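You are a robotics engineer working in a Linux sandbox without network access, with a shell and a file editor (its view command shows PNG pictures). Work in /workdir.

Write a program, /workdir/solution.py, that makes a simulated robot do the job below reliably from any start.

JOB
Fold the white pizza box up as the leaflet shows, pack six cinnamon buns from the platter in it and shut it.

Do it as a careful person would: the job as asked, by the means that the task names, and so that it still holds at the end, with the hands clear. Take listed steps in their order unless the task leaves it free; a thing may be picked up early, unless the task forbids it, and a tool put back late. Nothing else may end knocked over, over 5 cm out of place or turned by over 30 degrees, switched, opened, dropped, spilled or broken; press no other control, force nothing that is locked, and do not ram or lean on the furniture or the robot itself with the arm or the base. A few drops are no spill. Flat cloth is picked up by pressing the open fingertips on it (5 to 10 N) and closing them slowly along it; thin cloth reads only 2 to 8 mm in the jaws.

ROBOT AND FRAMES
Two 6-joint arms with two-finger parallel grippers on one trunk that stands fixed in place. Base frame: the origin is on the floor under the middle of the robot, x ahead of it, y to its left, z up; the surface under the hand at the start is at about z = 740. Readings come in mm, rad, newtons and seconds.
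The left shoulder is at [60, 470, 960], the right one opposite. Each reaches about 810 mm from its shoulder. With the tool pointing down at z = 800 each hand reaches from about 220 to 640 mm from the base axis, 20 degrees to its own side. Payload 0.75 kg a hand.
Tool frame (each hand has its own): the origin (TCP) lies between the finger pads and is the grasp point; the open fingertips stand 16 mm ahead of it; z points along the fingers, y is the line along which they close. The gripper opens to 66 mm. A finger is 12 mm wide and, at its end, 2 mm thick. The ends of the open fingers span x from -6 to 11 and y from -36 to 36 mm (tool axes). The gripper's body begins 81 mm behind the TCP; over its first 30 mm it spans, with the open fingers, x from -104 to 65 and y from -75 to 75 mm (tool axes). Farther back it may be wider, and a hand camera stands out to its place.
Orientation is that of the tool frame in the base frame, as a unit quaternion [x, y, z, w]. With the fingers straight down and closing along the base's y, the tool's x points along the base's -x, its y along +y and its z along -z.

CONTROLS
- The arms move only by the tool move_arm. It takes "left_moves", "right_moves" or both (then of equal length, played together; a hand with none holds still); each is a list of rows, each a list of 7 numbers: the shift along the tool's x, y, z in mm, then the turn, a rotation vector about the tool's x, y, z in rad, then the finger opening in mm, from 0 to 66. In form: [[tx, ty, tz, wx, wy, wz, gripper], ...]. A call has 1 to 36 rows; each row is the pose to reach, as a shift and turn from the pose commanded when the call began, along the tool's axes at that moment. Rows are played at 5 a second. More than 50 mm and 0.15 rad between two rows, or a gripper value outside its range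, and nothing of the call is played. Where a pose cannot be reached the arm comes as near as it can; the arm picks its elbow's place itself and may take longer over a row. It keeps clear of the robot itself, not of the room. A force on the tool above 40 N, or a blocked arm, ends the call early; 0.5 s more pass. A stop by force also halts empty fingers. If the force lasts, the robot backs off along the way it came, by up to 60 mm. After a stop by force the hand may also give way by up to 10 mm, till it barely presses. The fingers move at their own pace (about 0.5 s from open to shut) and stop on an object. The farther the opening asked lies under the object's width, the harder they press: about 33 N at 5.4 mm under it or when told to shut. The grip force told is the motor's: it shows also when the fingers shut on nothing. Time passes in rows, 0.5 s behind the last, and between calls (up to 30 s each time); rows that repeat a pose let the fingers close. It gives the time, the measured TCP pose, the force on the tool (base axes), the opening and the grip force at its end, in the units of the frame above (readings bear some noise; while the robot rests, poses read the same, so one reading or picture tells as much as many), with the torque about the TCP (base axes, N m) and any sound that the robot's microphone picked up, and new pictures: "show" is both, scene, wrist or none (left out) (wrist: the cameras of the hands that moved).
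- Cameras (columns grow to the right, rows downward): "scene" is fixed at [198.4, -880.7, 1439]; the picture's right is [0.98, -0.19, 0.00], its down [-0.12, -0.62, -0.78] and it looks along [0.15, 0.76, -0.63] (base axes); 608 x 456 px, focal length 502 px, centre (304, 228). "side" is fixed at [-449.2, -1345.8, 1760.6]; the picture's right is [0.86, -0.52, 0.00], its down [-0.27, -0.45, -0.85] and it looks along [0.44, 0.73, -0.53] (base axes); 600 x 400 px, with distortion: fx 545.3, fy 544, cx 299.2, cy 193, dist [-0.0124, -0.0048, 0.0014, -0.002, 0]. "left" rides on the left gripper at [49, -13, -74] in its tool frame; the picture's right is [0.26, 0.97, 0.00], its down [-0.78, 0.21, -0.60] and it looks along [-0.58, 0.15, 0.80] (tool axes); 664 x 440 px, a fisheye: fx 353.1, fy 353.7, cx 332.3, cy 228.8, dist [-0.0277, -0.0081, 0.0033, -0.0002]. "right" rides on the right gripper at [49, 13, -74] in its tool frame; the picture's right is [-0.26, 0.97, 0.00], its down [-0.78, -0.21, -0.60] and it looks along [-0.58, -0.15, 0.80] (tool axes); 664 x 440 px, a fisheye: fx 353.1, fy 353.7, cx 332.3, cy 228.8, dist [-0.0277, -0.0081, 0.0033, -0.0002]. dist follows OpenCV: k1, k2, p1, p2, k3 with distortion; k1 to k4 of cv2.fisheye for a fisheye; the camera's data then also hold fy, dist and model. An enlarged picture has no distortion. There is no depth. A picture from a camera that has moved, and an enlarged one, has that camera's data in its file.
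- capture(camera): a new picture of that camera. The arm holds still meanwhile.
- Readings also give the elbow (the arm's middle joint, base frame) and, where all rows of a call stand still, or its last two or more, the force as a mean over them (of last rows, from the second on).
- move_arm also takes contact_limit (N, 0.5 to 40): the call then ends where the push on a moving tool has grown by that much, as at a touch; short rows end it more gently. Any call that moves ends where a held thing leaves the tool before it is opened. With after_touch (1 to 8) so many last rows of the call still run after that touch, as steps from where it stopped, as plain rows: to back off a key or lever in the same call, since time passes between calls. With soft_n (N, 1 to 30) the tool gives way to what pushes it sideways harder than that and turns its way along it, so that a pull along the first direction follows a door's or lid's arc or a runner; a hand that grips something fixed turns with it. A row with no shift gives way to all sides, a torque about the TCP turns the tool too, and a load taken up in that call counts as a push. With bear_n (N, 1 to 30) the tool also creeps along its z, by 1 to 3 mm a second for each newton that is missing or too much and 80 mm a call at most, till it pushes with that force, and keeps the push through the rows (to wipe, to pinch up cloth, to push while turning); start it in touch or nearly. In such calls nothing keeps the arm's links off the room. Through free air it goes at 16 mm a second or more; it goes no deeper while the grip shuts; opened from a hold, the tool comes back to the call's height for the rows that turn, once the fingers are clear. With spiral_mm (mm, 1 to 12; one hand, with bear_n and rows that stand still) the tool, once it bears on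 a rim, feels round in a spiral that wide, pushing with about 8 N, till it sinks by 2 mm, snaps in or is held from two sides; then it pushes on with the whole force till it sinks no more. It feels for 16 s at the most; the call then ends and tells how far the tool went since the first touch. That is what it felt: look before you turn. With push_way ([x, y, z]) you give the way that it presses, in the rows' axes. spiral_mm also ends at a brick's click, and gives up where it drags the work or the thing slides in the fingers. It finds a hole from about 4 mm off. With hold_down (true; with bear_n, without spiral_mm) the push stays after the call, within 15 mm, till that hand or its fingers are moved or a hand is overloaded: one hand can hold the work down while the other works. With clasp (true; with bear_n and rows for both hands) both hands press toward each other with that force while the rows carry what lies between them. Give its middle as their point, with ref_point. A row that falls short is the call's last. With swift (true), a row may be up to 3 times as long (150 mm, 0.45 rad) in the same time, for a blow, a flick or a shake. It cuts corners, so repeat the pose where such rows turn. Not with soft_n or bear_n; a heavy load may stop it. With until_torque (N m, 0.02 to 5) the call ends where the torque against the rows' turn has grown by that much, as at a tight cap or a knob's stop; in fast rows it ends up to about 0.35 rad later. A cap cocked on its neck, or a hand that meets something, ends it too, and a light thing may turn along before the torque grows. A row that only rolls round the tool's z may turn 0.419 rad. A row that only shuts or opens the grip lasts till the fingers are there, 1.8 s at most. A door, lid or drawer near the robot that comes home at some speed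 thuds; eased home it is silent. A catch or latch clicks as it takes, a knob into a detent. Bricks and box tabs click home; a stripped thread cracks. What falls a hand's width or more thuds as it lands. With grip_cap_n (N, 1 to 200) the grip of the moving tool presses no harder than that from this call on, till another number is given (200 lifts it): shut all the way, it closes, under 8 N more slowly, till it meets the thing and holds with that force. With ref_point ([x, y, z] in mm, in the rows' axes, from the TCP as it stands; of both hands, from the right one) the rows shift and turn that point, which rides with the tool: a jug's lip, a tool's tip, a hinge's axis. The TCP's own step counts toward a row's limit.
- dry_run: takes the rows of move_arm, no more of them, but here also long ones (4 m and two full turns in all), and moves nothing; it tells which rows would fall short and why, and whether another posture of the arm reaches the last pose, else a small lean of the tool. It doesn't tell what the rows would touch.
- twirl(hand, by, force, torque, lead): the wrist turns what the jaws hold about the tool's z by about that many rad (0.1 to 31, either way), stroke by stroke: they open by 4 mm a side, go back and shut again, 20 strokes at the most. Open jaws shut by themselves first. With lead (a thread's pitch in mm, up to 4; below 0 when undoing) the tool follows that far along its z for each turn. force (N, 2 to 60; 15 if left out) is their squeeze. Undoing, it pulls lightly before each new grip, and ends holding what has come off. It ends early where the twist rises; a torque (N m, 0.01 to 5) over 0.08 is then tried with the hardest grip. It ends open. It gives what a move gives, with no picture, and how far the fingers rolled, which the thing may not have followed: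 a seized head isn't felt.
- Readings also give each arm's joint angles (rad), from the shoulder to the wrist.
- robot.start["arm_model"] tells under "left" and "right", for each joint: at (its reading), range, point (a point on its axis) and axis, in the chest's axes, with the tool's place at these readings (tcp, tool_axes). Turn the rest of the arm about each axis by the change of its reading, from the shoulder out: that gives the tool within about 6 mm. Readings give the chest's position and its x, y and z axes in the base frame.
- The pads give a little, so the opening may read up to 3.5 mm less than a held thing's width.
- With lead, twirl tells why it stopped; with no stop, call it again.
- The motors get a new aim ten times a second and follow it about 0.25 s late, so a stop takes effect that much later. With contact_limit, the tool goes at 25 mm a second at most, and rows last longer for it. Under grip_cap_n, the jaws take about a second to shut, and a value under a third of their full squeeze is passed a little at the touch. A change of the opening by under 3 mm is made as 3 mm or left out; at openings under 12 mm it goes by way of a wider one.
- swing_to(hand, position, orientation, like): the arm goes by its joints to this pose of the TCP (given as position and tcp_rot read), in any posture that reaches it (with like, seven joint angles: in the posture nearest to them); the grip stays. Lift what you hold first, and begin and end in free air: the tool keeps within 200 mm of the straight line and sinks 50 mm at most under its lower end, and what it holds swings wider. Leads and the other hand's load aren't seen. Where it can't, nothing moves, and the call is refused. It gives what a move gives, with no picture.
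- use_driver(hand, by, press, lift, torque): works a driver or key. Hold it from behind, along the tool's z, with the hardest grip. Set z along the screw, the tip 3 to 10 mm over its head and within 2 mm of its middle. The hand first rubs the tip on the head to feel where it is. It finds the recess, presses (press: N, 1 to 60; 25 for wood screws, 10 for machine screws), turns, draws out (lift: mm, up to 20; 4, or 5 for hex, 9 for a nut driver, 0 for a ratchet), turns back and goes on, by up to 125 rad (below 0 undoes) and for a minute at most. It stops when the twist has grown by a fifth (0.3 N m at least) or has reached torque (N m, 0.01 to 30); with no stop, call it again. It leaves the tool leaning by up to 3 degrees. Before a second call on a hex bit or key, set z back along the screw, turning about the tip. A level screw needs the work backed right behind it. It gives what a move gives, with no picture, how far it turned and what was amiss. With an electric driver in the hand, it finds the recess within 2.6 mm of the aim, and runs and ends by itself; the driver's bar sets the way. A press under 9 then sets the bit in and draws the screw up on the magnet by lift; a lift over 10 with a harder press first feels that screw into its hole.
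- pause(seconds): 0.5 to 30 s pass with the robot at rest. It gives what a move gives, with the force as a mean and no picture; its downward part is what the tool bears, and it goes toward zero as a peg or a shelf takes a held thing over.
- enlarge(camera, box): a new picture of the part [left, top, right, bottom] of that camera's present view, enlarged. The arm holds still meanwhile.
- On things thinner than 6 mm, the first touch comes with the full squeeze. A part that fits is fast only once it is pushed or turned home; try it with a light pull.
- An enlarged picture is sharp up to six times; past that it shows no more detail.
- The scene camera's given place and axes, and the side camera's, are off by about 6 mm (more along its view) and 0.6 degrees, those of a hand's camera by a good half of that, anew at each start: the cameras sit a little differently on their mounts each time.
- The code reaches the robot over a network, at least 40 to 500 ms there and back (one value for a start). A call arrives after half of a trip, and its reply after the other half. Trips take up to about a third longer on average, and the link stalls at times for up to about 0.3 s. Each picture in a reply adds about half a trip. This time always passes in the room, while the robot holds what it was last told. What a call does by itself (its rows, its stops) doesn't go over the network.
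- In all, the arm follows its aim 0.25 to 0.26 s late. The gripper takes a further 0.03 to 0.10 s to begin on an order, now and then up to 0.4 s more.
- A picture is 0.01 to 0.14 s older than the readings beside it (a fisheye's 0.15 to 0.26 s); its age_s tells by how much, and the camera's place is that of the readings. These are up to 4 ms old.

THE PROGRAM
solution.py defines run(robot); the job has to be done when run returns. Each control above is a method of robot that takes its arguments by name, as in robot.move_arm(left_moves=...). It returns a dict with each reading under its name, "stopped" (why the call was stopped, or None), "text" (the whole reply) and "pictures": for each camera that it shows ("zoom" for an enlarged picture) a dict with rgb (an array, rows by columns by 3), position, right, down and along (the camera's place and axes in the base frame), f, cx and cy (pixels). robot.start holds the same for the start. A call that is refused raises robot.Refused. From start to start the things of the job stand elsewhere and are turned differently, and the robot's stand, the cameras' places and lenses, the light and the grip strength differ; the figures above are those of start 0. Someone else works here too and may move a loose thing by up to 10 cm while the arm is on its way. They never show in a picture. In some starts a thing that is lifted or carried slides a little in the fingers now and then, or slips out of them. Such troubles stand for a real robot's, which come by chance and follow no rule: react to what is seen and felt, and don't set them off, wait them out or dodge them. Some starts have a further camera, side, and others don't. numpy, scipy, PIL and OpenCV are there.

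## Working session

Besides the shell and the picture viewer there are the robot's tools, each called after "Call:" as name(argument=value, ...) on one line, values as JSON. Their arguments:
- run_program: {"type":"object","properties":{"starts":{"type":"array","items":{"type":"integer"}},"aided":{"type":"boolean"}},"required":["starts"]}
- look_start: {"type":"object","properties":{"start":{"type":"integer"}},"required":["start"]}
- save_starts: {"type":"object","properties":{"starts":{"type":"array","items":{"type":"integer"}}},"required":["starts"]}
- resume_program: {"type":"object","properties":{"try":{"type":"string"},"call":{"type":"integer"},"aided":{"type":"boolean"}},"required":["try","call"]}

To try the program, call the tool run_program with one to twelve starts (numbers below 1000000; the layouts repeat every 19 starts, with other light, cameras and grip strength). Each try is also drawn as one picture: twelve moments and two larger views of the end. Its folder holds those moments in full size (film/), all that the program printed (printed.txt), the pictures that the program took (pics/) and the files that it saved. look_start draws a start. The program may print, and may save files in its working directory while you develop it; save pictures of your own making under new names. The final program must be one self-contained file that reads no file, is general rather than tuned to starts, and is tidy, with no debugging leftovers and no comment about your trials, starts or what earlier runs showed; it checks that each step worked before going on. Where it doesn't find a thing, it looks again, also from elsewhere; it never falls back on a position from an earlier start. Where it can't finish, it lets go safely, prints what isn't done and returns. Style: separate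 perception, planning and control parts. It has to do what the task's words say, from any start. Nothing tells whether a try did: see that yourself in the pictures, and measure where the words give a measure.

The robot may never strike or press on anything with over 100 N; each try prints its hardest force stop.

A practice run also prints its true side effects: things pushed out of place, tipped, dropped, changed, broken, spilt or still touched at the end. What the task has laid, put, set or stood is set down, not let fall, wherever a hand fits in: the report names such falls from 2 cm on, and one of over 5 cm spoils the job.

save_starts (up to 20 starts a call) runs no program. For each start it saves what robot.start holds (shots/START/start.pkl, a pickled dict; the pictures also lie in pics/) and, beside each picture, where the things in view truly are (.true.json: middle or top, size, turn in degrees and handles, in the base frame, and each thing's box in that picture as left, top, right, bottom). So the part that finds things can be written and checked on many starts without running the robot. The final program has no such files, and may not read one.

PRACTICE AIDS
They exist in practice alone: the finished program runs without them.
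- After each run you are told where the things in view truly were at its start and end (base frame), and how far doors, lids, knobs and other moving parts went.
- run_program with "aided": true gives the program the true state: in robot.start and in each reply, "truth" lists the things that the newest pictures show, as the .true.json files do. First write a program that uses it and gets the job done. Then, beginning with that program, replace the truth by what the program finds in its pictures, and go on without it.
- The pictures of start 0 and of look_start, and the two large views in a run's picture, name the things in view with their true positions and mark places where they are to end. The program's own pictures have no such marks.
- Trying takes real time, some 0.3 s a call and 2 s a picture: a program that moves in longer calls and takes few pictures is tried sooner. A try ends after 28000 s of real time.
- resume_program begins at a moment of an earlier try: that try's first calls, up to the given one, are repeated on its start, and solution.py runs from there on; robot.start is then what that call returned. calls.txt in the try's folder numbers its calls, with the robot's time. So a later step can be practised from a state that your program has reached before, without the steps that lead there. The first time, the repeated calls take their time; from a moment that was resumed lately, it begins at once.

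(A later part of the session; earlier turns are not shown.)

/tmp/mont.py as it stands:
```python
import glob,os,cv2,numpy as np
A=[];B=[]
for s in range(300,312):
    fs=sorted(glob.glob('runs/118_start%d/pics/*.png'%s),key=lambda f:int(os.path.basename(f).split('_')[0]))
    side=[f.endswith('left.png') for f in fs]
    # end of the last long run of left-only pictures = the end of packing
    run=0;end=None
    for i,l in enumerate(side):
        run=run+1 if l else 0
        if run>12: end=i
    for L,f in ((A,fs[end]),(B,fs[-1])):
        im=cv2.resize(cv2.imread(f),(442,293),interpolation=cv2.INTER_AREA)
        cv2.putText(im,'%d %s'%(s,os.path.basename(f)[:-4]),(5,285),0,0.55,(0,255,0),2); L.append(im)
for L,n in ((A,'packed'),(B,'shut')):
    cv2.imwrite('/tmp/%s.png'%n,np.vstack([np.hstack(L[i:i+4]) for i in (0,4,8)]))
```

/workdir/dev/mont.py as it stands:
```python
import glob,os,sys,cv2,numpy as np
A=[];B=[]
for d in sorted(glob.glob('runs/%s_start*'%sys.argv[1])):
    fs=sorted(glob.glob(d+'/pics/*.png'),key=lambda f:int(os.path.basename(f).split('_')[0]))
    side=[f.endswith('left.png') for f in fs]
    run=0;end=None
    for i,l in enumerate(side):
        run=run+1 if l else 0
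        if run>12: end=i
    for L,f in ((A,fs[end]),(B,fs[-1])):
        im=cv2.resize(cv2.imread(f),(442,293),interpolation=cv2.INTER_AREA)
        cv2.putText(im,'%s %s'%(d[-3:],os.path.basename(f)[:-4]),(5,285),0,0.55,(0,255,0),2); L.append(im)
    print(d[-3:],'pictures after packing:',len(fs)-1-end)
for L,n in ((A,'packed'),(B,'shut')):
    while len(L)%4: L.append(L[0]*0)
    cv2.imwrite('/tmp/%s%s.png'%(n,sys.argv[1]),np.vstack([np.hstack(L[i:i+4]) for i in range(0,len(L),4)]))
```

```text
truly, parts that move: white pizza box right front ear turns from 90 (shut) to 0 (open) degrees: -0 at the start, -9.2 to 105.9 on the way, 89.6 at the end; white pizza box front wall turns from 90 (shut) to 0 (open) degrees: -0 at the start, -0.1 to 93.9 on the way, 89.5 at the end; white pizza box right side turns from 90 (shut) to 0 (open) degrees: 0 at the start, 0 to 139.4 on the way, 89 at the end; white pizza box wall top turns from 90 (shut) to 0 (open) degrees: -0 at the start, -0.6 to 85.8 on the way, 84.3 at the end; white pizza box inner wall turns from 90 (shut) to 0 (open) degrees: -0 at the start, -0 to 152.8 on the way, 94.8 at the end; white pizza box right back ear turns from 90 (shut) to 0 (open) degrees: 0 at the start, -9.2 to 90 on the way, 89.4 at the end; white pizza box left front ear turns from 90 (shut) to 0 (open) degrees: -0 at the start, -18.6 to 117.3 on the way, 89.6 at the end; white pizza box back wall turns from 90 (shut) to 0 (open) degrees: -0 at the start, -0.2 to 90.5 on the way, 87.8 at the end
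Done: find the blank
Done: clear the blank
Done: fold the sides up
Done: turn the front ears in
Done: crease the inner wall
Done: crease the front wall
Done: lock the front wall
Done: turn the back ears in
Done: fold the lid's wings
Done: fold the lid's flap
Done: raise the back wall
Done: pack the buns
Done: shut the lid

start 322: the program ran to its end; ended at 1929 s after 1058 calls; force stops 2, the hardest at 40 N; side effects: none; picture: runs/125_start322/film.png
truly, at the start (base frame, mm): white pizza box middle [512.0, -260.0, 741.0], turned 170.0 degrees; cinnamon bun middle [455.0, 51.0, 762.0], turned -67.0 degrees; white pizza box inside top [512.0, -262.0, 743.0], turned 170.0 degrees; cinnamon bun middle [453.0, 135.0, 762.0], turned -134.0 degrees; cinnamon bun middle [540.0, 53.0, 762.0], turned 67.0 degrees; cinnamon bun middle [368.0, 133.0, 762.0], turned 92.0 degrees; cinnamon bun middle [538.0, 137.0, 762.0], turned 0.0 degrees; cinnamon bun middle [370.0, 49.0, 762.0], turned 159.0 degrees; white pizza box right side middle [386.0, -237.0, 741.0], turned to 0.0 degrees (shut 90.0, open 0.0); white pizza box right front ear middle [407.0, -126.0, 741.0], turned to -0.0 degrees (shut 90.0, open 0.0); white pizza box right back ear middle [366.0, -348.0, 741.0], turned to 0.0 degrees (shut 90.0, open 0.0); white pizza box front wall middle [533.0, -149.0, 741.0], turned to -0.0 degrees (shut 90.0, open 0.0); white pizza box wall top middle [538.0, -119.0, 741.0], turned to -0.0 degrees (shut 90.0, open 0.0); white pizza box inner wall middle [543.0, -91.0, 741.0], turned to -0.0 degrees (shut 90.0, open 0.0); white pizza box back wall middle [492.0, -372.0, 741.0], turned to -0.0 degrees (shut 90.0, open 0.0); platter middle [454.0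, 93.0, 745.0], turned -88.0 degrees
truly, at the end (base frame, mm): white pizza box middle [311.0, -98.0, 741.0], turned -175.0 degrees; cinnamon bun middle [372.0, -130.0, 755.0], turned 128.0 degrees; white pizza box inside top [311.0, -99.0, 743.0], turned -175.0 degrees; cinnamon bun middle [252.0, -144.0, 755.0], turned 143.0 degrees; cinnamon bun middle [311.0, -134.0, 755.0], turned 171.0 degrees; cinnamon bun middle [367.0, -70.0, 755.0], turned -78.0 degrees; cinnamon bun middle [245.0, -75.0, 755.0], turned -79.0 degrees; white pizza box wall top middle [304.0, -14.0, 795.0], turned to 84.4 degrees (shut 90.0, open 0.0); platter middle [454.0, 93.0, 745.0], turned -89.0 degrees; white pizza box left front ear middle [376.0, -9.0, 768.0], turned to 89.6 degrees (shut 90.0, open 0.0); white pizza box front wall middle [304.0, -11.0, 768.0], turned to 89.5 degrees (shut 90.0, open 0.0); white pizza box inner wall middle [304.0, -18.0, 769.0], turned to 94.8 degrees (shut 90.0, open 0.0); white pizza box lid flap middle [305.0, -22.0, 771.0], turned to 88.1 degrees (shut 90.0, open 0.0); white pizza box right front ear middle [232.0, -20.0, 768.0], turned to 89.6 degrees (shut 90.0, open 0.0); white pizza box lid middle [311.0, -104.0, 794.0], turned to 91.9 degrees (shut 90.0, open 0.0); white pizza box left lid wing middle [408.0, -93.0, 773.0], turned to 89.4 degrees (shut 90.0, open 0.0)
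truly, parts that move: white pizza box right side turns from 90 (shut) to 0 (open) degrees: 0 at the start, 0 to 139.2 on the way, 89 at the end; white pizza box right front ear turns from 90 (shut) to 0 (open) degrees: -0 at the start, -9.3 to 99.1 on the way, 89.6 at the end; white pizza box right back ear turns from 90 (shut) to 0 (open) degrees: 0 at the start, -9.3 to 90.1 on the way, 89.6 at the end; white pizza box front wall turns from 90 (shut) to 0 (open) degrees: -0 at the start, -0.1 to 92.4 on the way, 89.5 at the end; white pizza box wall top turns from 90 (shut) to 0 (open) degrees: -0 at the start, -0.7 to 85.4 on the way, 84.4 at the end; white pizza box inner wall turns from 90 (shut) to 0 (open) degrees: -0 at the start, -0 to 149.9 on the way, 94.8 at the end; white pizza box back wall turns from 90 (shut) to 0 (open) degrees: -0 at the start, -0.4 to 90.5 on the way, 88.6 at the end; white pizza box lid turns from 90 (shut) to 0 (open) degrees: 0 at the start, -1.4 to 91.9 on the way, 91.9 at the end
Done: find the blank
Done: clear the blank
Done: fold the sides up
Done: turn the front ears in
Done: crease the inner wall
Done: crease the front wall
Done: lock the front wall
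Done: turn the back ears in
Done: fold the lid's wings
Done: fold the lid's flap
Done: raise the back wall
Done: pack the buns
Done: shut the lid

start 323: the program ran to its end; ended at 1836 s after 1076 calls; force stops 3, the hardest at 48 N; side effects: none; picture: runs/125_start323/film.png
truly, at the start (base frame, mm): white pizza box middle [330.0, -150.0, 741.0], turned -173.0 degrees; cinnamon bun middle [463.0, 104.0, 762.0], turned 67.0 degrees; white pizza box inside top [330.0, -152.0, 743.0], turned -173.0 degrees; cinnamon bun middle [293.0, 98.0, 762.0], turned 159.0 degrees; cinnamon bun middle [290.0, 182.0, 762.0], turned 92.0 degrees; cinnamon bun middle [378.0, 101.0, 762.0], turned -67.0 degrees; cinnamon bun middle [375.0, 185.0, 762.0], turned -134.0 degrees; cinnamon bun middle [460.0, 187.0, 762.0], turned 0.0 degrees; white pizza box front wall middle [316.0, -38.0, 741.0], turned to -0.0 degrees (shut 90.0, open 0.0); white pizza box wall top middle [313.0, -8.0, 741.0], turned to -0.0 degrees (shut 90.0, open 0.0); platter middle [377.0, 143.0, 745.0], turned -88.0 degrees; white pizza box inner wall middle [309.0, 21.0, 741.0], turned to -0.0 degrees (shut 90.0, open 0.0); white pizza box right front ear middle [189.0, -54.0, 741.0], turned to -0.0 degrees (shut 90.0, open 0.0); white pizza box right side middle [203.0, -166.0, 741.0], turned to 0.0 degrees (shut 90.0, open 0.0); white pizza box left front ear middle [443.0, -23.0, 741.0], turned to -0.0 degrees (shut 90.0, open 0.0); white pizza box left side middle [457.0, -135.0, 741.0], turned to 0.0 degrees (shut 90.0, open 0.0)
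truly, at the end (base frame, mm): white pizza box middle [316.0, -77.0, 741.0], turned -176.0 degrees; cinnamon bun middle [379.0, -112.0, 755.0], turned 146.0 degrees; white pizza box inside top [316.0, -79.0, 743.0], turned -176.0 degrees; cinnamon bun middle [260.0, -118.0, 755.0], turned -179.0 degrees; cinnamon bun middle [320.0, -113.0, 755.0], turned -154.0 degrees; cinnamon bun middle [372.0, -47.0, 755.0], turned -29.0 degrees; cinnamon bun middle [253.0, -56.0, 755.0], turned -44.0 degrees; cinnamon bun middle [313.0, -49.0, 755.0], turned 65.0 degrees; platter middle [377.0, 143.0, 745.0], turned -88.0 degrees; white pizza box wall top middle [310.0, 6.0, 795.0], turned to 85.2 degrees (shut 90.0, open 0.0); white pizza box left front ear middle [382.0, 12.0, 768.0], turned to 89.6 degrees (shut 90.0, open 0.0); white pizza box front wall middle [309.0, 10.0, 768.0], turned to 89.5 degrees (shut 90.0, open 0.0); white pizza box inner wall middle [310.0, 2.0, 769.0], turned to 94.0 degrees (shut 90.0, open 0.0); white pizza box lid flap middle [310.0, -2.0, 772.0], turned to 87.4 degrees (shut 90.0, open 0.0); white pizza box lid middle [317.0, -84.0, 794.0], turned to 92.4 degrees (shut 90.0, open 0.0); white pizza box left lid wing middle [412.0, -73.0, 774.0], turned to 92.7 degrees (shut 90.0, open 0.0)
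truly, parts that move: white pizza box front wall turns from 90 (shut) to 0 (open) degrees: -0 at the start, -0.1 to 92.6 on the way, 89.5 at the end; white pizza box wall top turns from 90 (shut) to 0 (open) degrees: -0 at the start, -0.7 to 86.7 on the way, 85.2 at the end; white pizza box inner wall turns from 90 (shut) to 0 (open) degrees: -0 at the start, -0 to 152.7 on the way, 94 at the end; white pizza box right front ear turns from 90 (shut) to 0 (open) degrees: -0 at the start, -10.8 to 100 on the way, 89.6 at the end; white pizza box right side turns from 90 (shut) to 0 (open) degrees: 0 at the start, 0 to 140 on the way, 89.1 at the end; white pizza box left front ear turns from 90 (shut) to 0 (open) degrees: -0 at the start, -21.8 to 99.7 on the way, 89.6 at the end; white pizza box left side turns from 90 (shut) to 0 (open) degrees: 0 at the start, 0 to 143.5 on the way, 89.1 at the end; white pizza box back wall turns from 90 (shut) to 0 (open) degrees: -0 at the start, -0.5 to 90.5 on the way, 87.7 at the end
Done: find the blank
Done: clear the blank
Done: fold the sides up
Done: turn the front ears in
Done: crease the inner wall
Done: crease the front wall
Done: lock the front wall
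Done: turn the back ears in
Done: fold the lid's wings
Done: fold the lid's flap
Done: raise the back wall
Done: pack the buns
Done: shut the lid

start 324: the program ran to its end; ended at 1609 s after 1036 calls; force stops 3, the hardest at 40 N; side effects: none; picture: runs/125_start324/film.png
truly, at the start (base frame, mm): white pizza box middle [468.0, -180.0, 741.0], turned 175.0 degrees; cinnamon bun middle [445.0, 190.0, 762.0], turned -135.0 degrees; white pizza box inside top [468.0, -182.0, 743.0], turned 175.0 degrees; cinnamon bun middle [530.0, 191.0, 762.0], turned -1.0 degrees; cinnamon bun middle [360.0, 189.0, 762.0], turned 91.0 degrees; cinnamon bun middle [446.0, 106.0, 762.0], turned -68.0 degrees; cinnamon bun middle [361.0, 105.0, 762.0], turned 158.0 degrees; cinnamon bun middle [531.0, 107.0, 762.0], turned 66.0 degrees; platter middle [445.0, 148.0, 745.0], turned -89.0 degrees; white pizza box right side middle [340.0, -169.0, 741.0], turned to 0.0 degrees (shut 90.0, open 0.0); white pizza box right front ear middle [350.0, -57.0, 741.0], turned to -0.0 degrees (shut 90.0, open 0.0); white pizza box right back ear middle [331.0, -281.0, 741.0], turned to 0.0 degrees (shut 90.0, open 0.0); white pizza box inner wall middle [482.0, -8.0, 741.0], turned to -0.0 degrees (shut 90.0, open 0.0); white pizza box front wall middle [477.0, -67.0, 741.0], turned to -0.0 degrees (shut 90.0, open 0.0); white pizza box wall top middle [480.0, -37.0, 741.0], turned to -0.0 degrees (shut 90.0, open 0.0); white pizza box back wall middle [458.0, -293.0, 741.0], turned to -0.0 degrees (shut 90.0, open 0.0)
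truly, at the end (base frame, mm): white pizza box middle [329.0, -72.0, 741.0], turned -168.0 degrees; cinnamon bun middle [398.0, -103.0, 755.0], turned 147.0 degrees; white pizza box inside top [330.0, -74.0, 743.0], turned -168.0 degrees; cinnamon bun middle [282.0, -120.0, 755.0], turned 132.0 degrees; cinnamon bun middle [336.0, -109.0, 755.0], turned -102.0 degrees; cinnamon bun middle [380.0, -35.0, 755.0], turned -57.0 degrees; cinnamon bun middle [266.0, -63.0, 755.0], turned -59.0 degrees; cinnamon bun middle [323.0, -47.0, 755.0], turned 71.0 degrees; white pizza box wall top middle [311.0, 9.0, 795.0], turned to 82.2 degrees (shut 90.0, open 0.0); platter middle [445.0, 148.0, 745.0], turned -89.0 degrees; white pizza box left front ear middle [382.0, 25.0, 768.0], turned to 89.6 degrees (shut 90.0, open 0.0); white pizza box front wall middle [311.0, 12.0, 768.0], turned to 89.5 degrees (shut 90.0, open 0.0); white pizza box lid flap middle [313.0, 1.0, 774.0], turned to 88.6 degrees (shut 90.0, open 0.0); white pizza box inner wall middle [312.0, 6.0, 769.0], turned to 96.9 degrees (shut 90.0, open 0.0); white pizza box right front ear middle [241.0, -6.0, 768.0], turned to 89.6 degrees (shut 90.0, open 0.0); white pizza box lid middle [331.0, -79.0, 795.0], turned to 91.2 degrees (shut 90.0, open 0.0)
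truly, parts that move: white pizza box right side turns from 90 (shut) to 0 (open) degrees: 0 at the start, 0 to 141.3 on the way, 88.9 at the end; white pizza box right front ear turns from 90 (shut) to 0 (open) degrees: -0 at the start, -13.3 to 93 on the way, 89.6 at the end; white pizza box right back ear turns from 90 (shut) to 0 (open) degrees: 0 at the start, -13.3 to 90 on the way, 89.5 at the end; white pizza box inner wall turns from 90 (shut) to 0 (open) degrees: -0 at the start, -0 to 153.8 on the way, 96.9 at the end; white pizza box front wall turns from 90 (shut) to 0 (open) degrees: -0 at the start, -0.1 to 90.6 on the way, 89.5 at the end; white pizza box wall top turns from 90 (shut) to 0 (open) degrees: -0 at the start, -0.1 to 83.7 on the way, 82.2 at the end; white pizza box back wall turns from 90 (shut) to 0 (open) degrees: -0 at the start, -0.4 to 90.5 on the way, 88.2 at the end; white pizza box left side turns from 90 (shut) to 0 (open) degrees: 0 at the start, 0 to 141.6 on the way, 88.9 at the end
Done: find the blank
Done: clear the blank
Done: fold the sides up
Done: turn the front ears in
Done: crease the inner wall
Done: crease the front wall
Done: lock the front wall
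Done: turn the back ears in
Done: fold the lid's wings
Done: fold the lid's flap
Done: raise the back wall
Done: pack the buns
Done: shut the lid

start 325: the program ran to its end; ended at 1735 s after 1035 calls; force stops 2, the hardest at 50 N; side effects: none; picture: runs/125_start325/film.png
truly, at the start (base frame, mm): white pizza box middle [433.0, -126.0, 741.0], turned 178.0 degrees; cinnamon bun middle [472.0, 235.0, 762.0], turned -147.0 degrees; white pizza box inside top [433.0, -128.0, 743.0], turned 178.0 degrees; cinnamon bun middle [456.0, 152.0, 762.0], turned -80.0 degrees; cinnamon bun middle [372.0, 168.0, 762.0], turned 146.0 degrees; cinnamon bun middle [539.0, 137.0, 762.0], turned 54.0 degrees; cinnamon bun middle [555.0, 219.0, 762.0], turned -13.0 degrees; cinnamon bun middle [388.0, 251.0, 762.0], turned 79.0 degrees; white pizza box right side middle [305.0, -122.0, 741.0], turned to 0.0 degrees (shut 90.0, open 0.0); white pizza box right front ear middle [308.0, -10.0, 741.0], turned to -0.0 degrees (shut 90.0, open 0.0); platter middle [464.0, 194.0, 745.0], turned -101.0 degrees; white pizza box right back ear middle [301.0, -235.0, 741.0], turned to 0.0 degrees (shut 90.0, open 0.0); white pizza box front wall middle [436.0, -13.0, 741.0], turned to -0.0 degrees (shut 90.0, open 0.0); white pizza box wall top middle [437.0, 17.0, 741.0], turned to -0.0 degrees (shut 90.0, open 0.0); white pizza box back wall middle [429.0, -240.0, 741.0], turned to -0.0 degrees (shut 90.0, open 0.0); white pizza box inner wall middle [438.0, 46.0, 741.0], turned to -0.0 degrees (shut 90.0, open 0.0)
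truly, at the end (base frame, mm): white pizza box middle [321.0, -68.0, 741.0], turned -168.0 degrees; cinnamon bun middle [385.0, -97.0, 755.0], turned 124.0 degrees; white pizza box inside top [321.0, -69.0, 743.0], turned -168.0 degrees; cinnamon bun middle [269.0, -118.0, 755.0], turned 113.0 degrees; cinnamon bun middle [328.0, -107.0, 755.0], turned -119.0 degrees; cinnamon bun middle [372.0, -34.0, 755.0], turned -59.0 degrees; cinnamon bun middle [256.0, -53.0, 755.0], turned -94.0 degrees; cinnamon bun middle [315.0, -42.0, 755.0], turned 54.0 degrees; white pizza box wall top middle [304.0, 14.0, 795.0], turned to 85.4 degrees (shut 90.0, open 0.0); platter middle [464.0, 194.0, 745.0], turned -101.0 degrees; white pizza box left front ear middle [375.0, 29.0, 768.0], turned to 89.6 degrees (shut 90.0, open 0.0); white pizza box front wall middle [303.0, 17.0, 768.0], turned to 89.5 degrees (shut 90.0, open 0.0); white pizza box inner wall middle [305.0, 10.0, 769.0], turned to 93.8 degrees (shut 90.0, open 0.0); white pizza box lid flap middle [306.0, 6.0, 767.0], turned to 85.7 degrees (shut 90.0, open 0.0); white pizza box right front ear middle [233.0, -1.0, 768.0], turned to 89.6 degrees (shut 90.0, open 0.0); white pizza box lid middle [323.0, -74.0, 792.0], turned to 94.1 degrees (shut 90.0, open 0.0)
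truly, parts that move: white pizza box right side turns from 90 (shut) to 0 (open) degrees: 0 at the start, 0 to 140.5 on the way, 89.4 at the end; white pizza box right front ear turns from 90 (shut) to 0 (open) degrees: -0 at the start, -11.9 to 99.5 on the way, 89.6 at the end; white pizza box right back ear turns from 90 (shut) to 0 (open) degrees: 0 at the start, -11.8 to 90 on the way, 89.5 at the end; white pizza box front wall turns from 90 (shut) to 0 (open) degrees: -0 at the start, -0.1 to 92.5 on the way, 89.5 at the end; white pizza box wall top turns from 90 (shut) to 0 (open) degrees: -0 at the start, -0.7 to 86.7 on the way, 85.4 at the end; white pizza box back wall turns from 90 (shut) to 0 (open) degrees: -0 at the start, -0.2 to 90.5 on the way, 87.7 at the end; white pizza box inner wall turns from 90 (shut) to 0 (open) degrees: -0 at the start, -0 to 151.7 on the way, 93.8 at the end; white pizza box left side turns from 90 (shut) to 0 (open) degrees: 0 at the start, 0 to 140.2 on the way, 89.4 at the end
Done: find the blank
Done: clear the blank
Done: fold the sides up
Done: turn the front ears in
Done: crease the inner wall
Done: crease the front wall
Done: lock the front wall
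Done: turn the back ears in
Done: fold the lid's wings
Done: fold the lid's flap
Done: raise the back wall
Done: pack the buns
Done: shut the lid

start 41007: the program ran to its end; ended at 2026 s after 1131 calls; force stops 5, the hardest at 56 N; side effects: none; picture: runs/125_start41007/film.png
truly, at the start (base frame, mm): white pizza box middle [394.0, -260.0, 741.0], turned 158.0 degrees; cinnamon bun middle [428.0, 146.0, 762.0], turned 2.0 degrees; white pizza box inside top [394.0, -261.0, 743.0], turned 158.0 degrees; cinnamon bun middle [258.0, 133.0, 762.0], turned 94.0 degrees; cinnamon bun middle [265.0, 49.0, 762.0], turned 161.0 degrees; cinnamon bun middle [343.0, 140.0, 762.0], turned -132.0 degrees; cinnamon bun middle [434.0, 62.0, 762.0], turned 69.0 degrees; cinnamon bun middle [349.0, 56.0, 762.0], turned -65.0 degrees; white pizza box right front ear middle [317.0, -108.0, 741.0], turned to -0.0 degrees (shut 90.0, open 0.0); white pizza box right side middle [275.0, -213.0, 741.0], turned to 0.0 degrees (shut 90.0, open 0.0); white pizza box front wall middle [436.0, -155.0, 741.0], turned to -0.0 degrees (shut 90.0, open 0.0); white pizza box wall top middle [447.0, -127.0, 741.0], turned to -0.0 degrees (shut 90.0, open 0.0); white pizza box inner wall middle [458.0, -99.0, 741.0], turned to -0.0 degrees (shut 90.0, open 0.0); platter middle [346.0, 98.0, 745.0], turned -86.0 degrees; white pizza box right back ear middle [234.0, -317.0, 741.0], turned to 0.0 degrees (shut 90.0, open 0.0); white pizza box left front ear middle [555.0, -202.0, 741.0], turned to -0.0 degrees (shut 90.0, open 0.0)
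truly, at the end (base frame, mm): white pizza box middle [310.0, -92.0, 741.0], turned -173.0 degrees; cinnamon bun middle [369.0, -120.0, 755.0], turned -168.0 degrees; white pizza box inside top [310.0, -93.0, 743.0], turned -173.0 degrees; cinnamon bun middle [257.0, -135.0, 755.0], turned -165.0 degrees; cinnamon bun middle [313.0, -127.0, 755.0], turned -140.0 degrees; cinnamon bun middle [364.0, -61.0, 755.0], turned 5.0 degrees; platter middle [346.0, 98.0, 745.0], turned -86.0 degrees; white pizza box wall top middle [300.0, -9.0, 795.0], turned to 83.1 degrees (shut 90.0, open 0.0); white pizza box left front ear middle [372.0, 0.0, 768.0], turned to 89.6 degrees (shut 90.0, open 0.0); white pizza box front wall middle [299.0, -5.0, 768.0], turned to 89.5 degrees (shut 90.0, open 0.0); white pizza box inner wall middle [300.0, -12.0, 769.0], turned to 96.0 degrees (shut 90.0, open 0.0); white pizza box lid flap middle [301.0, -16.0, 771.0], turned to 89.2 degrees (shut 90.0, open 0.0); white pizza box right front ear middle [228.0, -17.0, 768.0], turned to 89.6 degrees (shut 90.0, open 0.0); white pizza box lid middle [310.0, -97.0, 794.0], turned to 90.9 degrees (shut 90.0, open 0.0); white pizza box left lid wing middle [406.0, -82.0, 773.0], turned to 90.1 degrees (shut 90.0, open 0.0); white pizza box left side middle [411.0, -79.0, 768.0], turned to 89.2 degrees (shut 90.0, open 0.0)
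truly, parts that move: white pizza box right front ear turns from 90 (shut) to 0 (open) degrees: -0 at the start, -14.1 to 100.7 on the way, 89.6 at the end; white pizza box right side turns from 90 (shut) to 0 (open) degrees: 0 at the start, 0 to 140.9 on the way, 89 at the end; white pizza box front wall turns from 90 (shut) to 0 (open) degrees: -0 at the start, -0.1 to 92.7 on the way, 89.5 at the end; white pizza box wall top turns from 90 (shut) to 0 (open) degrees: -0 at the start, -0.5 to 84 on the way, 83.1 at the end; white pizza box inner wall turns from 90 (shut) to 0 (open) degrees: -0 at the start, -0 to 150.8 on the way, 96 at the end; white pizza box right back ear turns from 90 (shut) to 0 (open) degrees: 0 at the start, -14.3 to 90 on the way, 89.4 at the end; white pizza box left front ear turns from 90 (shut) to 0 (open) degrees: -0 at the start, -15.9 to 103.3 on the way, 89.6 at the end; white pizza box back wall turns from 90 (shut) to 0 (open) degrees: -0 at the start, -0.5 to 90.5 on the way, 89.4 at the end
Done: find the blank
Done: clear the blank
Done: fold the sides up
Done: turn the front ears in
Done: crease the inner wall
Done: crease the front wall
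Done: lock the front wall
Done: turn the back ears in
Done: fold the lid's wings
Done: fold the lid's flap
Done: raise the back wall
Done: pack the buns
Done: shut the lid

start 73312: the program ran to its end; ended at 1548 s after 1006 calls; force stops 3, the hardest at 42 N; side effects: none; picture: runs/125_start73312/film.png
truly, at the start (base frame, mm): white pizza box middle [454.0, -242.0, 741.0], turned -172.0 degrees; cinnamon bun middle [320.0, 58.0, 762.0], turned 157.0 degrees; white pizza box inside top [454.0, -243.0, 743.0], turned -172.0 degrees; cinnamon bun middle [320.0, 142.0, 762.0], turned 90.0 degrees; cinnamon bun middle [490.0, 142.0, 762.0], turned -2.0 degrees; cinnamon bun middle [405.0, 142.0, 762.0], turned -136.0 degrees; cinnamon bun middle [490.0, 58.0, 762.0], turned 65.0 degrees; cinnamon bun middle [405.0, 58.0, 762.0], turned -69.0 degrees; white pizza box right front ear middle [311.0, -148.0, 741.0], turned to -0.0 degrees (shut 90.0, open 0.0); white pizza box right side middle [327.0, -260.0, 741.0], turned to 0.0 degrees (shut 90.0, open 0.0); white pizza box front wall middle [438.0, -130.0, 741.0], turned to -0.0 degrees (shut 90.0, open 0.0); white pizza box wall top middle [433.0, -100.0, 741.0], turned to -0.0 degrees (shut 90.0, open 0.0); white pizza box inner wall middle [429.0, -71.0, 741.0], turned to -0.0 degrees (shut 90.0, open 0.0); white pizza box right back ear middle [343.0, -371.0, 741.0], turned to 0.0 degrees (shut 90.0, open 0.0); white pizza box back wall middle [470.0, -354.0, 741.0], turned to -0.0 degrees (shut 90.0, open 0.0); platter middle [405.0, 100.0, 745.0], turned -90.0 degrees
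truly, at the end (base frame, mm): white pizza box middle [324.0, -89.0, 741.0], turned 180.0 degrees; cinnamon bun middle [384.0, -129.0, 755.0], turned 143.0 degrees; white pizza box inside top [324.0, -90.0, 743.0], turned 180.0 degrees; cinnamon bun middle [265.0, -121.0, 755.0], turned 179.0 degrees; cinnamon bun middle [323.0, -126.0, 755.0], turned -158.0 degrees; cinnamon bun middle [379.0, -61.0, 755.0], turned -64.0 degrees; cinnamon bun middle [264.0, -64.0, 755.0], turned -85.0 degrees; cinnamon bun middle [321.0, -60.0, 755.0], turned 64.0 degrees; platter middle [405.0, 100.0, 745.0], turned -90.0 degrees; white pizza box wall top middle [324.0, -5.0, 795.0], turned to 80.9 degrees (shut 90.0, open 0.0); white pizza box front wall middle [324.0, -2.0, 768.0], turned to 89.5 degrees (shut 90.0, open 0.0); white pizza box lid flap middle [324.0, -13.0, 773.0], turned to 88.8 degrees (shut 90.0, open 0.0); white pizza box inner wall middle [324.0, -9.0, 770.0], turned to 98.2 degrees (shut 90.0, open 0.0); white pizza box left front ear middle [397.0, -5.0, 768.0], turned to 89.6 degrees (shut 90.0, open 0.0); white pizza box right front ear middle [252.0, -5.0, 768.0], turned to 89.6 degrees (shut 90.0, open 0.0); white pizza box lid middle [324.0, -95.0, 795.0], turned to 91.1 degrees (shut 90.0, open 0.0)
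truly, parts that move: white pizza box right front ear turns from 90 (shut) to 0 (open) degrees: -0 at the start, -16.2 to 97.5 on the way, 89.6 at the end; white pizza box right side turns from 90 (shut) to 0 (open) degrees: 0 at the start, 0 to 141 on the way, 88.9 at the end; white pizza box front wall turns from 90 (shut) to 0 (open) degrees: -0 at the start, -0.1 to 90.9 on the way, 89.5 at the end; white pizza box wall top turns from 90 (shut) to 0 (open) degrees: -0 at the start, -0.5 to 82.4 on the way, 80.9 at the end; white pizza box inner wall turns from 90 (shut) to 0 (open) degrees: -0 at the start, -0 to 154.5 on the way, 98.2 at the end; white pizza box right back ear turns from 90 (shut) to 0 (open) degrees: 0 at the start, -16.1 to 90 on the way, 89.7 at the end; white pizza box back wall turns from 90 (shut) to 0 (open) degrees: -0 at the start, -0.3 to 90.5 on the way, 88.5 at the end; white pizza box left side turns from 90 (shut) to 0 (open) degrees: 0 at the start, 0 to 143.9 on the way, 88.9 at the end
Done: find the blank
Done: clear the blank
Done: fold the sides up
Done: turn the front ears in
Done: crease the inner wall
Done: crease the front wall
Done: lock the front wall
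Done: turn the back ears in
Done: fold the lid's wings
Done: fold the lid's flap
Done: raise the back wall
Done: pack the buns
Done: shut the lid

start 250001: the program ran to its end; ended at 1748 s after 1064 calls; force stops 6, the hardest at 52 N; side effects: none; picture: runs/125_start250001/film.png
truly, at the start (base frame, mm): white pizza box middle [512.0, -260.0, 741.0], turned 170.0 degrees; cinnamon bun middle [455.0, 51.0, 762.0], turned -67.0 degrees; white pizza box inside top [512.0, -262.0, 743.0], turned 170.0 degrees; cinnamon bun middle [453.0, 135.0, 762.0], turned -134.0 degrees; cinnamon bun middle [540.0, 53.0, 762.0], turned 67.0 degrees; cinnamon bun middle [368.0, 133.0, 762.0], turned 92.0 degrees; cinnamon bun middle [538.0, 137.0, 762.0], turned 0.0 degrees; cinnamon bun middle [370.0, 49.0, 762.0], turned 159.0 degrees; white pizza box right side middle [386.0, -237.0, 741.0], turned to 0.0 degrees (shut 90.0, open 0.0); white pizza box right front ear middle [407.0, -126.0, 741.0], turned to -0.0 degrees (shut 90.0, open 0.0); white pizza box right back ear middle [366.0, -348.0, 741.0], turned to 0.0 degrees (shut 90.0, open 0.0); platter middle [454.0, 93.0, 745.0], turned -88.0 degrees; white pizza box front wall middle [533.0, -149.0, 741.0], turned to -0.0 degrees (shut 90.0, open 0.0); white pizza box wall top middle [538.0, -119.0, 741.0], turned to -0.0 degrees (shut 90.0, open 0.0); white pizza box inner wall middle [543.0, -91.0, 741.0], turned to -0.0 degrees (shut 90.0, open 0.0); white pizza box back wall middle [492.0, -372.0, 741.0], turned to -0.0 degrees (shut 90.0, open 0.0)
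truly, at the end (base frame, mm): white pizza box middle [315.0, -99.0, 741.0], turned -174.0 degrees; cinnamon bun middle [379.0, -136.0, 755.0], turned 136.0 degrees; white pizza box inside top [315.0, -101.0, 743.0], turned -174.0 degrees; cinnamon bun middle [256.0, -145.0, 755.0], turned 144.0 degrees; cinnamon bun middle [317.0, -140.0, 755.0], turned 170.0 degrees; cinnamon bun middle [369.0, -67.0, 755.0], turned -75.0 degrees; white pizza box wall top middle [306.0, -16.0, 795.0], turned to 79.9 degrees (shut 90.0, open 0.0); platter middle [454.0, 93.0, 745.0], turned -89.0 degrees; white pizza box left front ear middle [378.0, -8.0, 768.0], turned to 89.6 degrees (shut 90.0, open 0.0); white pizza box front wall middle [305.0, -13.0, 768.0], turned to 89.5 degrees (shut 90.0, open 0.0); white pizza box lid flap middle [307.0, -24.0, 774.0], turned to 88.5 degrees (shut 90.0, open 0.0); white pizza box inner wall middle [306.0, -20.0, 770.0], turned to 99.2 degrees (shut 90.0, open 0.0); white pizza box right front ear middle [234.0, -24.0, 768.0], turned to 89.6 degrees (shut 90.0, open 0.0); white pizza box lid middle [315.0, -106.0, 795.0], turned to 91.2 degrees (shut 90.0, open 0.0); white pizza box left lid wing middle [412.0, -91.0, 775.0], turned to 88.7 degrees (shut 90.0, open 0.0); white pizza box left side middle [416.0, -88.0, 768.0], turned to 89.2 degrees (shut 90.0, open 0.0)
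truly, parts that move: white pizza box right side turns from 90 (shut) to 0 (open) degrees: 0 at the start, 0 to 139.2 on the way, 88.8 at the end; white pizza box right front ear turns from 90 (shut) to 0 (open) degrees: -0 at the start, -10 to 99 on the way, 89.6 at the end; white pizza box right back ear turns from 90 (shut) to 0 (open) degrees: 0 at the start, -10 to 90 on the way, 89.5 at the end; white pizza box front wall turns from 90 (shut) to 0 (open) degrees: -0 at the start, -0.1 to 92.5 on the way, 89.5 at the end; white pizza box wall top turns from 90 (shut) to 0 (open) degrees: -0 at the start, -1 to 81.5 on the way, 79.9 at the end; white pizza box inner wall turns from 90 (shut) to 0 (open) degrees: -0 at the start, -0 to 153.9 on the way, 99.2 at the end; white pizza box back wall turns from 90 (shut) to 0 (open) degrees: -0 at the start, -0.4 to 90.5 on the way, 88.2 at the end; white pizza box left side turns from 90 (shut) to 0 (open) degrees: 0 at the start, 0 to 138.4 on the way, 89.2 at the end
Done: find the blank
Done: clear the blank
Done: fold the sides up
Done: turn the front ears in
Done: crease the inner wall
Done: crease the front wall
Done: lock the front wall
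Done: turn the back ears in
Done: fold the lid's wings
Done: fold the lid's flap
Done: raise the back wall
Done: pack the buns
Done: shut the lid

start 612345: the program ran to its end; ended at 1792 s after 1166 calls; force stops 1, the hardest at 40 N; side effects: none; picture: runs/125_start612345/film.png
truly, at the start (base frame, mm): white pizza box middle [374.0, -221.0, 741.0], turned -180.0 degrees; cinnamon bun middle [458.0, 181.0, 762.0], turned -6.0 degrees; white pizza box inside top [374.0, -223.0, 743.0], turned -180.0 degrees; cinnamon bun middle [288.0, 195.0, 762.0], turned 86.0 degrees; cinnamon bun middle [366.0, 104.0, 762.0], turned -73.0 degrees; cinnamon bun middle [451.0, 98.0, 762.0], turned 61.0 degrees; cinnamon bun middle [281.0, 111.0, 762.0], turned 153.0 degrees; cinnamon bun middle [373.0, 188.0, 762.0], turned -140.0 degrees; white pizza box front wall middle [374.0, -108.0, 741.0], turned to -0.0 degrees (shut 90.0, open 0.0); white pizza box wall top middle [374.0, -78.0, 741.0], turned to -0.0 degrees (shut 90.0, open 0.0); white pizza box inner wall middle [374.0, -49.0, 741.0], turned to -0.0 degrees (shut 90.0, open 0.0); white pizza box right front ear middle [246.0, -109.0, 741.0], turned to -0.0 degrees (shut 90.0, open 0.0); white pizza box right side middle [246.0, -221.0, 741.0], turned to 0.0 degrees (shut 90.0, open 0.0); platter middle [370.0, 146.0, 745.0], turned -94.0 degrees; white pizza box left front ear middle [502.0, -109.0, 741.0], turned to -0.0 degrees (shut 90.0, open 0.0); white pizza box left side middle [503.0, -221.0, 741.0], turned to 0.0 degrees (shut 90.0, open 0.0)
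truly, at the end (base frame, mm): white pizza box middle [314.0, -76.0, 741.0], turned -179.0 degrees; cinnamon bun middle [373.0, -111.0, 755.0], turned 136.0 degrees; white pizza box inside top [314.0, -77.0, 743.0], turned -179.0 degrees; cinnamon bun middle [255.0, -115.0, 755.0], turned 172.0 degrees; cinnamon bun middle [315.0, -115.0, 755.0], turned -163.0 degrees; cinnamon bun middle [368.0, -49.0, 755.0], turned -39.0 degrees; cinnamon bun middle [254.0, -51.0, 755.0], turned -74.0 degrees; cinnamon bun middle [310.0, -49.0, 755.0], turned 60.0 degrees; platter middle [369.0, 146.0, 745.0], turned -94.0 degrees; white pizza box wall top middle [312.0, 8.0, 795.0], turned to 84.1 degrees (shut 90.0, open 0.0); white pizza box front wall middle [312.0, 11.0, 768.0], turned to 89.5 degrees (shut 90.0, open 0.0); white pizza box left front ear middle [385.0, 9.0, 768.0], turned to 89.6 degrees (shut 90.0, open 0.0); white pizza box lid flap middle [312.0, 0.0, 773.0], turned to 88.1 degrees (shut 90.0, open 0.0); white pizza box inner wall middle [312.0, 4.0, 769.0], turned to 95.1 degrees (shut 90.0, open 0.0); white pizza box right front ear middle [240.0, 6.0, 768.0], turned to 89.6 degrees (shut 90.0, open 0.0); white pizza box lid middle [314.0, -83.0, 795.0], turned to 91.7 degrees (shut 90.0, open 0.0)
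truly, parts that move: white pizza box front wall turns from 90 (shut) to 0 (open) degrees: -0 at the start, -0.1 to 90.5 on the way, 89.5 at the end; white pizza box wall top turns from 90 (shut) to 0 (open) degrees: -0 at the start, -0.6 to 85.7 on the way, 84.1 at the end; white pizza box inner wall turns from 90 (shut) to 0 (open) degrees: -0 at the start, -0 to 151.9 on the way, 95.1 at the end; white pizza box right front ear turns from 90 (shut) to 0 (open) degrees: -0 at the start, -6.4 to 96.4 on the way, 89.6 at the end; white pizza box right side turns from 90 (shut) to 0 (open) degrees: 0 at the start, 0 to 137.7 on the way, 89 at the end; white pizza box left front ear turns from 90 (shut) to 0 (open) degrees: -0 at the start, -20.6 to 94.4 on the way, 89.6 at the end; white pizza box left side turns from 90 (shut) to 0 (open) degrees: 0 at the start, 0 to 143.3 on the way, 89 at the end; white pizza box back wall turns from 90 (shut) to 0 (open) degrees: -0 at the start, -0.2 to 90.5 on the way, 87.9 at the end
Done: find the blank
Done: clear the blank
Done: fold the sides up
Done: turn the front ears in
Done: crease the inner wall
Done: crease the front wall
Done: lock the front wall
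Done: turn the back ears in
Done: fold the lid's wings
Done: fold the lid's flap
Done: raise the back wall
Done: pack the buns
Done: shut the lid

start 987654: the program ran to its end; ended at 1768 s after 1064 calls; force stops 3, the hardest at 40 N; side effects: none; picture: runs/125_start987654/film.png
truly, at the start (base frame, mm): white pizza box middle [472.0, -254.0, 741.0], turned 180.0 degrees; cinnamon bun middle [544.0, 149.0, 762.0], turned 7.0 degrees; white pizza box inside top [472.0, -256.0, 743.0], turned 180.0 degrees; cinnamon bun middle [460.0, 136.0, 762.0], turned -127.0 degrees; cinnamon bun middle [376.0, 122.0, 762.0], turned 99.0 degrees; cinnamon bun middle [473.0, 53.0, 762.0], turned -60.0 degrees; cinnamon bun middle [389.0, 39.0, 762.0], turned 166.0 degrees; cinnamon bun middle [557.0, 66.0, 762.0], turned 74.0 degrees; white pizza box right side middle [344.0, -253.0, 741.0], turned to 0.0 degrees (shut 90.0, open 0.0); white pizza box right front ear middle [345.0, -141.0, 741.0], turned to -0.0 degrees (shut 90.0, open 0.0); white pizza box front wall middle [473.0, -141.0, 741.0], turned to -0.0 degrees (shut 90.0, open 0.0); white pizza box wall top middle [473.0, -111.0, 741.0], turned to -0.0 degrees (shut 90.0, open 0.0); white pizza box right back ear middle [343.0, -366.0, 741.0], turned to 0.0 degrees (shut 90.0, open 0.0); white pizza box inner wall middle [473.0, -81.0, 741.0], turned to -0.0 degrees (shut 90.0, open 0.0); white pizza box back wall middle [471.0, -367.0, 741.0], turned to -0.0 degrees (shut 90.0, open 0.0); platter middle [467.0, 94.0, 745.0], turned -81.0 degrees
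truly, at the end (base frame, mm): white pizza box middle [313.0, -96.0, 741.0], turned -177.0 degrees; cinnamon bun middle [374.0, -135.0, 755.0], turned 137.0 degrees; white pizza box inside top [313.0, -97.0, 743.0], turned -177.0 degrees; cinnamon bun middle [257.0, -136.0, 755.0], turned 156.0 degrees; cinnamon bun middle [316.0, -136.0, 755.0], turned 176.0 degrees; cinnamon bun middle [370.0, -66.0, 755.0], turned -17.0 degrees; cinnamon bun middle [251.0, -76.0, 755.0], turned -132.0 degrees; cinnamon bun middle [309.0, -70.0, 755.0], turned 70.0 degrees; white pizza box wall top middle [309.0, -12.0, 795.0], turned to 85.9 degrees (shut 90.0, open 0.0); platter middle [466.0, 97.0, 745.0], turned -82.0 degrees; white pizza box front wall middle [309.0, -9.0, 768.0], turned to 89.5 degrees (shut 90.0, open 0.0); white pizza box left front ear middle [381.0, -9.0, 768.0], turned to 89.6 degrees (shut 90.0, open 0.0); white pizza box inner wall middle [309.0, -16.0, 769.0], turned to 93.4 degrees (shut 90.0, open 0.0); white pizza box lid flap middle [309.0, -19.0, 766.0], turned to 87.9 degrees (shut 90.0, open 0.0); white pizza box right front ear middle [237.0, -16.0, 768.0], turned to 89.6 degrees (shut 90.0, open 0.0); white pizza box lid middle [313.0, -101.0, 791.0], turned to 92.3 degrees (shut 90.0, open 0.0)
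truly, parts that move: white pizza box right side turns from 90 (shut) to 0 (open) degrees: 0 at the start, 0 to 141.5 on the way, 89.1 at the end; white pizza box right front ear turns from 90 (shut) to 0 (open) degrees: -0 at the start, -15.3 to 103.8 on the way, 89.6 at the end; white pizza box front wall turns from 90 (shut) to 0 (open) degrees: -0 at the start, -0.1 to 93.5 on the way, 89.5 at the end; white pizza box wall top turns from 90 (shut) to 0 (open) degrees: -0 at the start, -0.5 to 87.1 on the way, 85.9 at the end; white pizza box right back ear turns from 90 (shut) to 0 (open) degrees: 0 at the start, -15.2 to 90.1 on the way, 89.5 at the end; white pizza box inner wall turns from 90 (shut) to 0 (open) degrees: -0 at the start, -0 to 151.1 on the way, 93.4 at the end; white pizza box back wall turns from 90 (shut) to 0 (open) degrees: -0 at the start, -0.1 to 90.5 on the way, 90 at the end; white pizza box left side turns from 90 (shut) to 0 (open) degrees: 0 at the start, 0 to 143 on the way, 89.2 at the end
Done: find the blank
Done: clear the blank
Done: fold the sides up
Done: turn the front ears in
Done: crease the inner wall
Done: crease the front wall
Done: lock the front wall
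Done: turn the back ears in
Done: fold the lid's wings
Done: fold the lid's flap
Done: raise the back wall
Done: pack the buns
Done: shut the lid
```

```bash
cd /workdir; cmp solution.py dev/final_124.py && echo same; python3 dev/mont.py 125
```

```text
same
001 pictures after packing: 2
319 pictures after packing: 2
320 pictures after packing: 2
321 pictures after packing: 2
322 pictures after packing: 2
323 pictures after packing: 2
324 pictures after packing: 2
325 pictures after packing: 8
007 pictures after packing: 2
345 pictures after packing: 2
312 pictures after packing: 2
654 pictures after packing: 2
```

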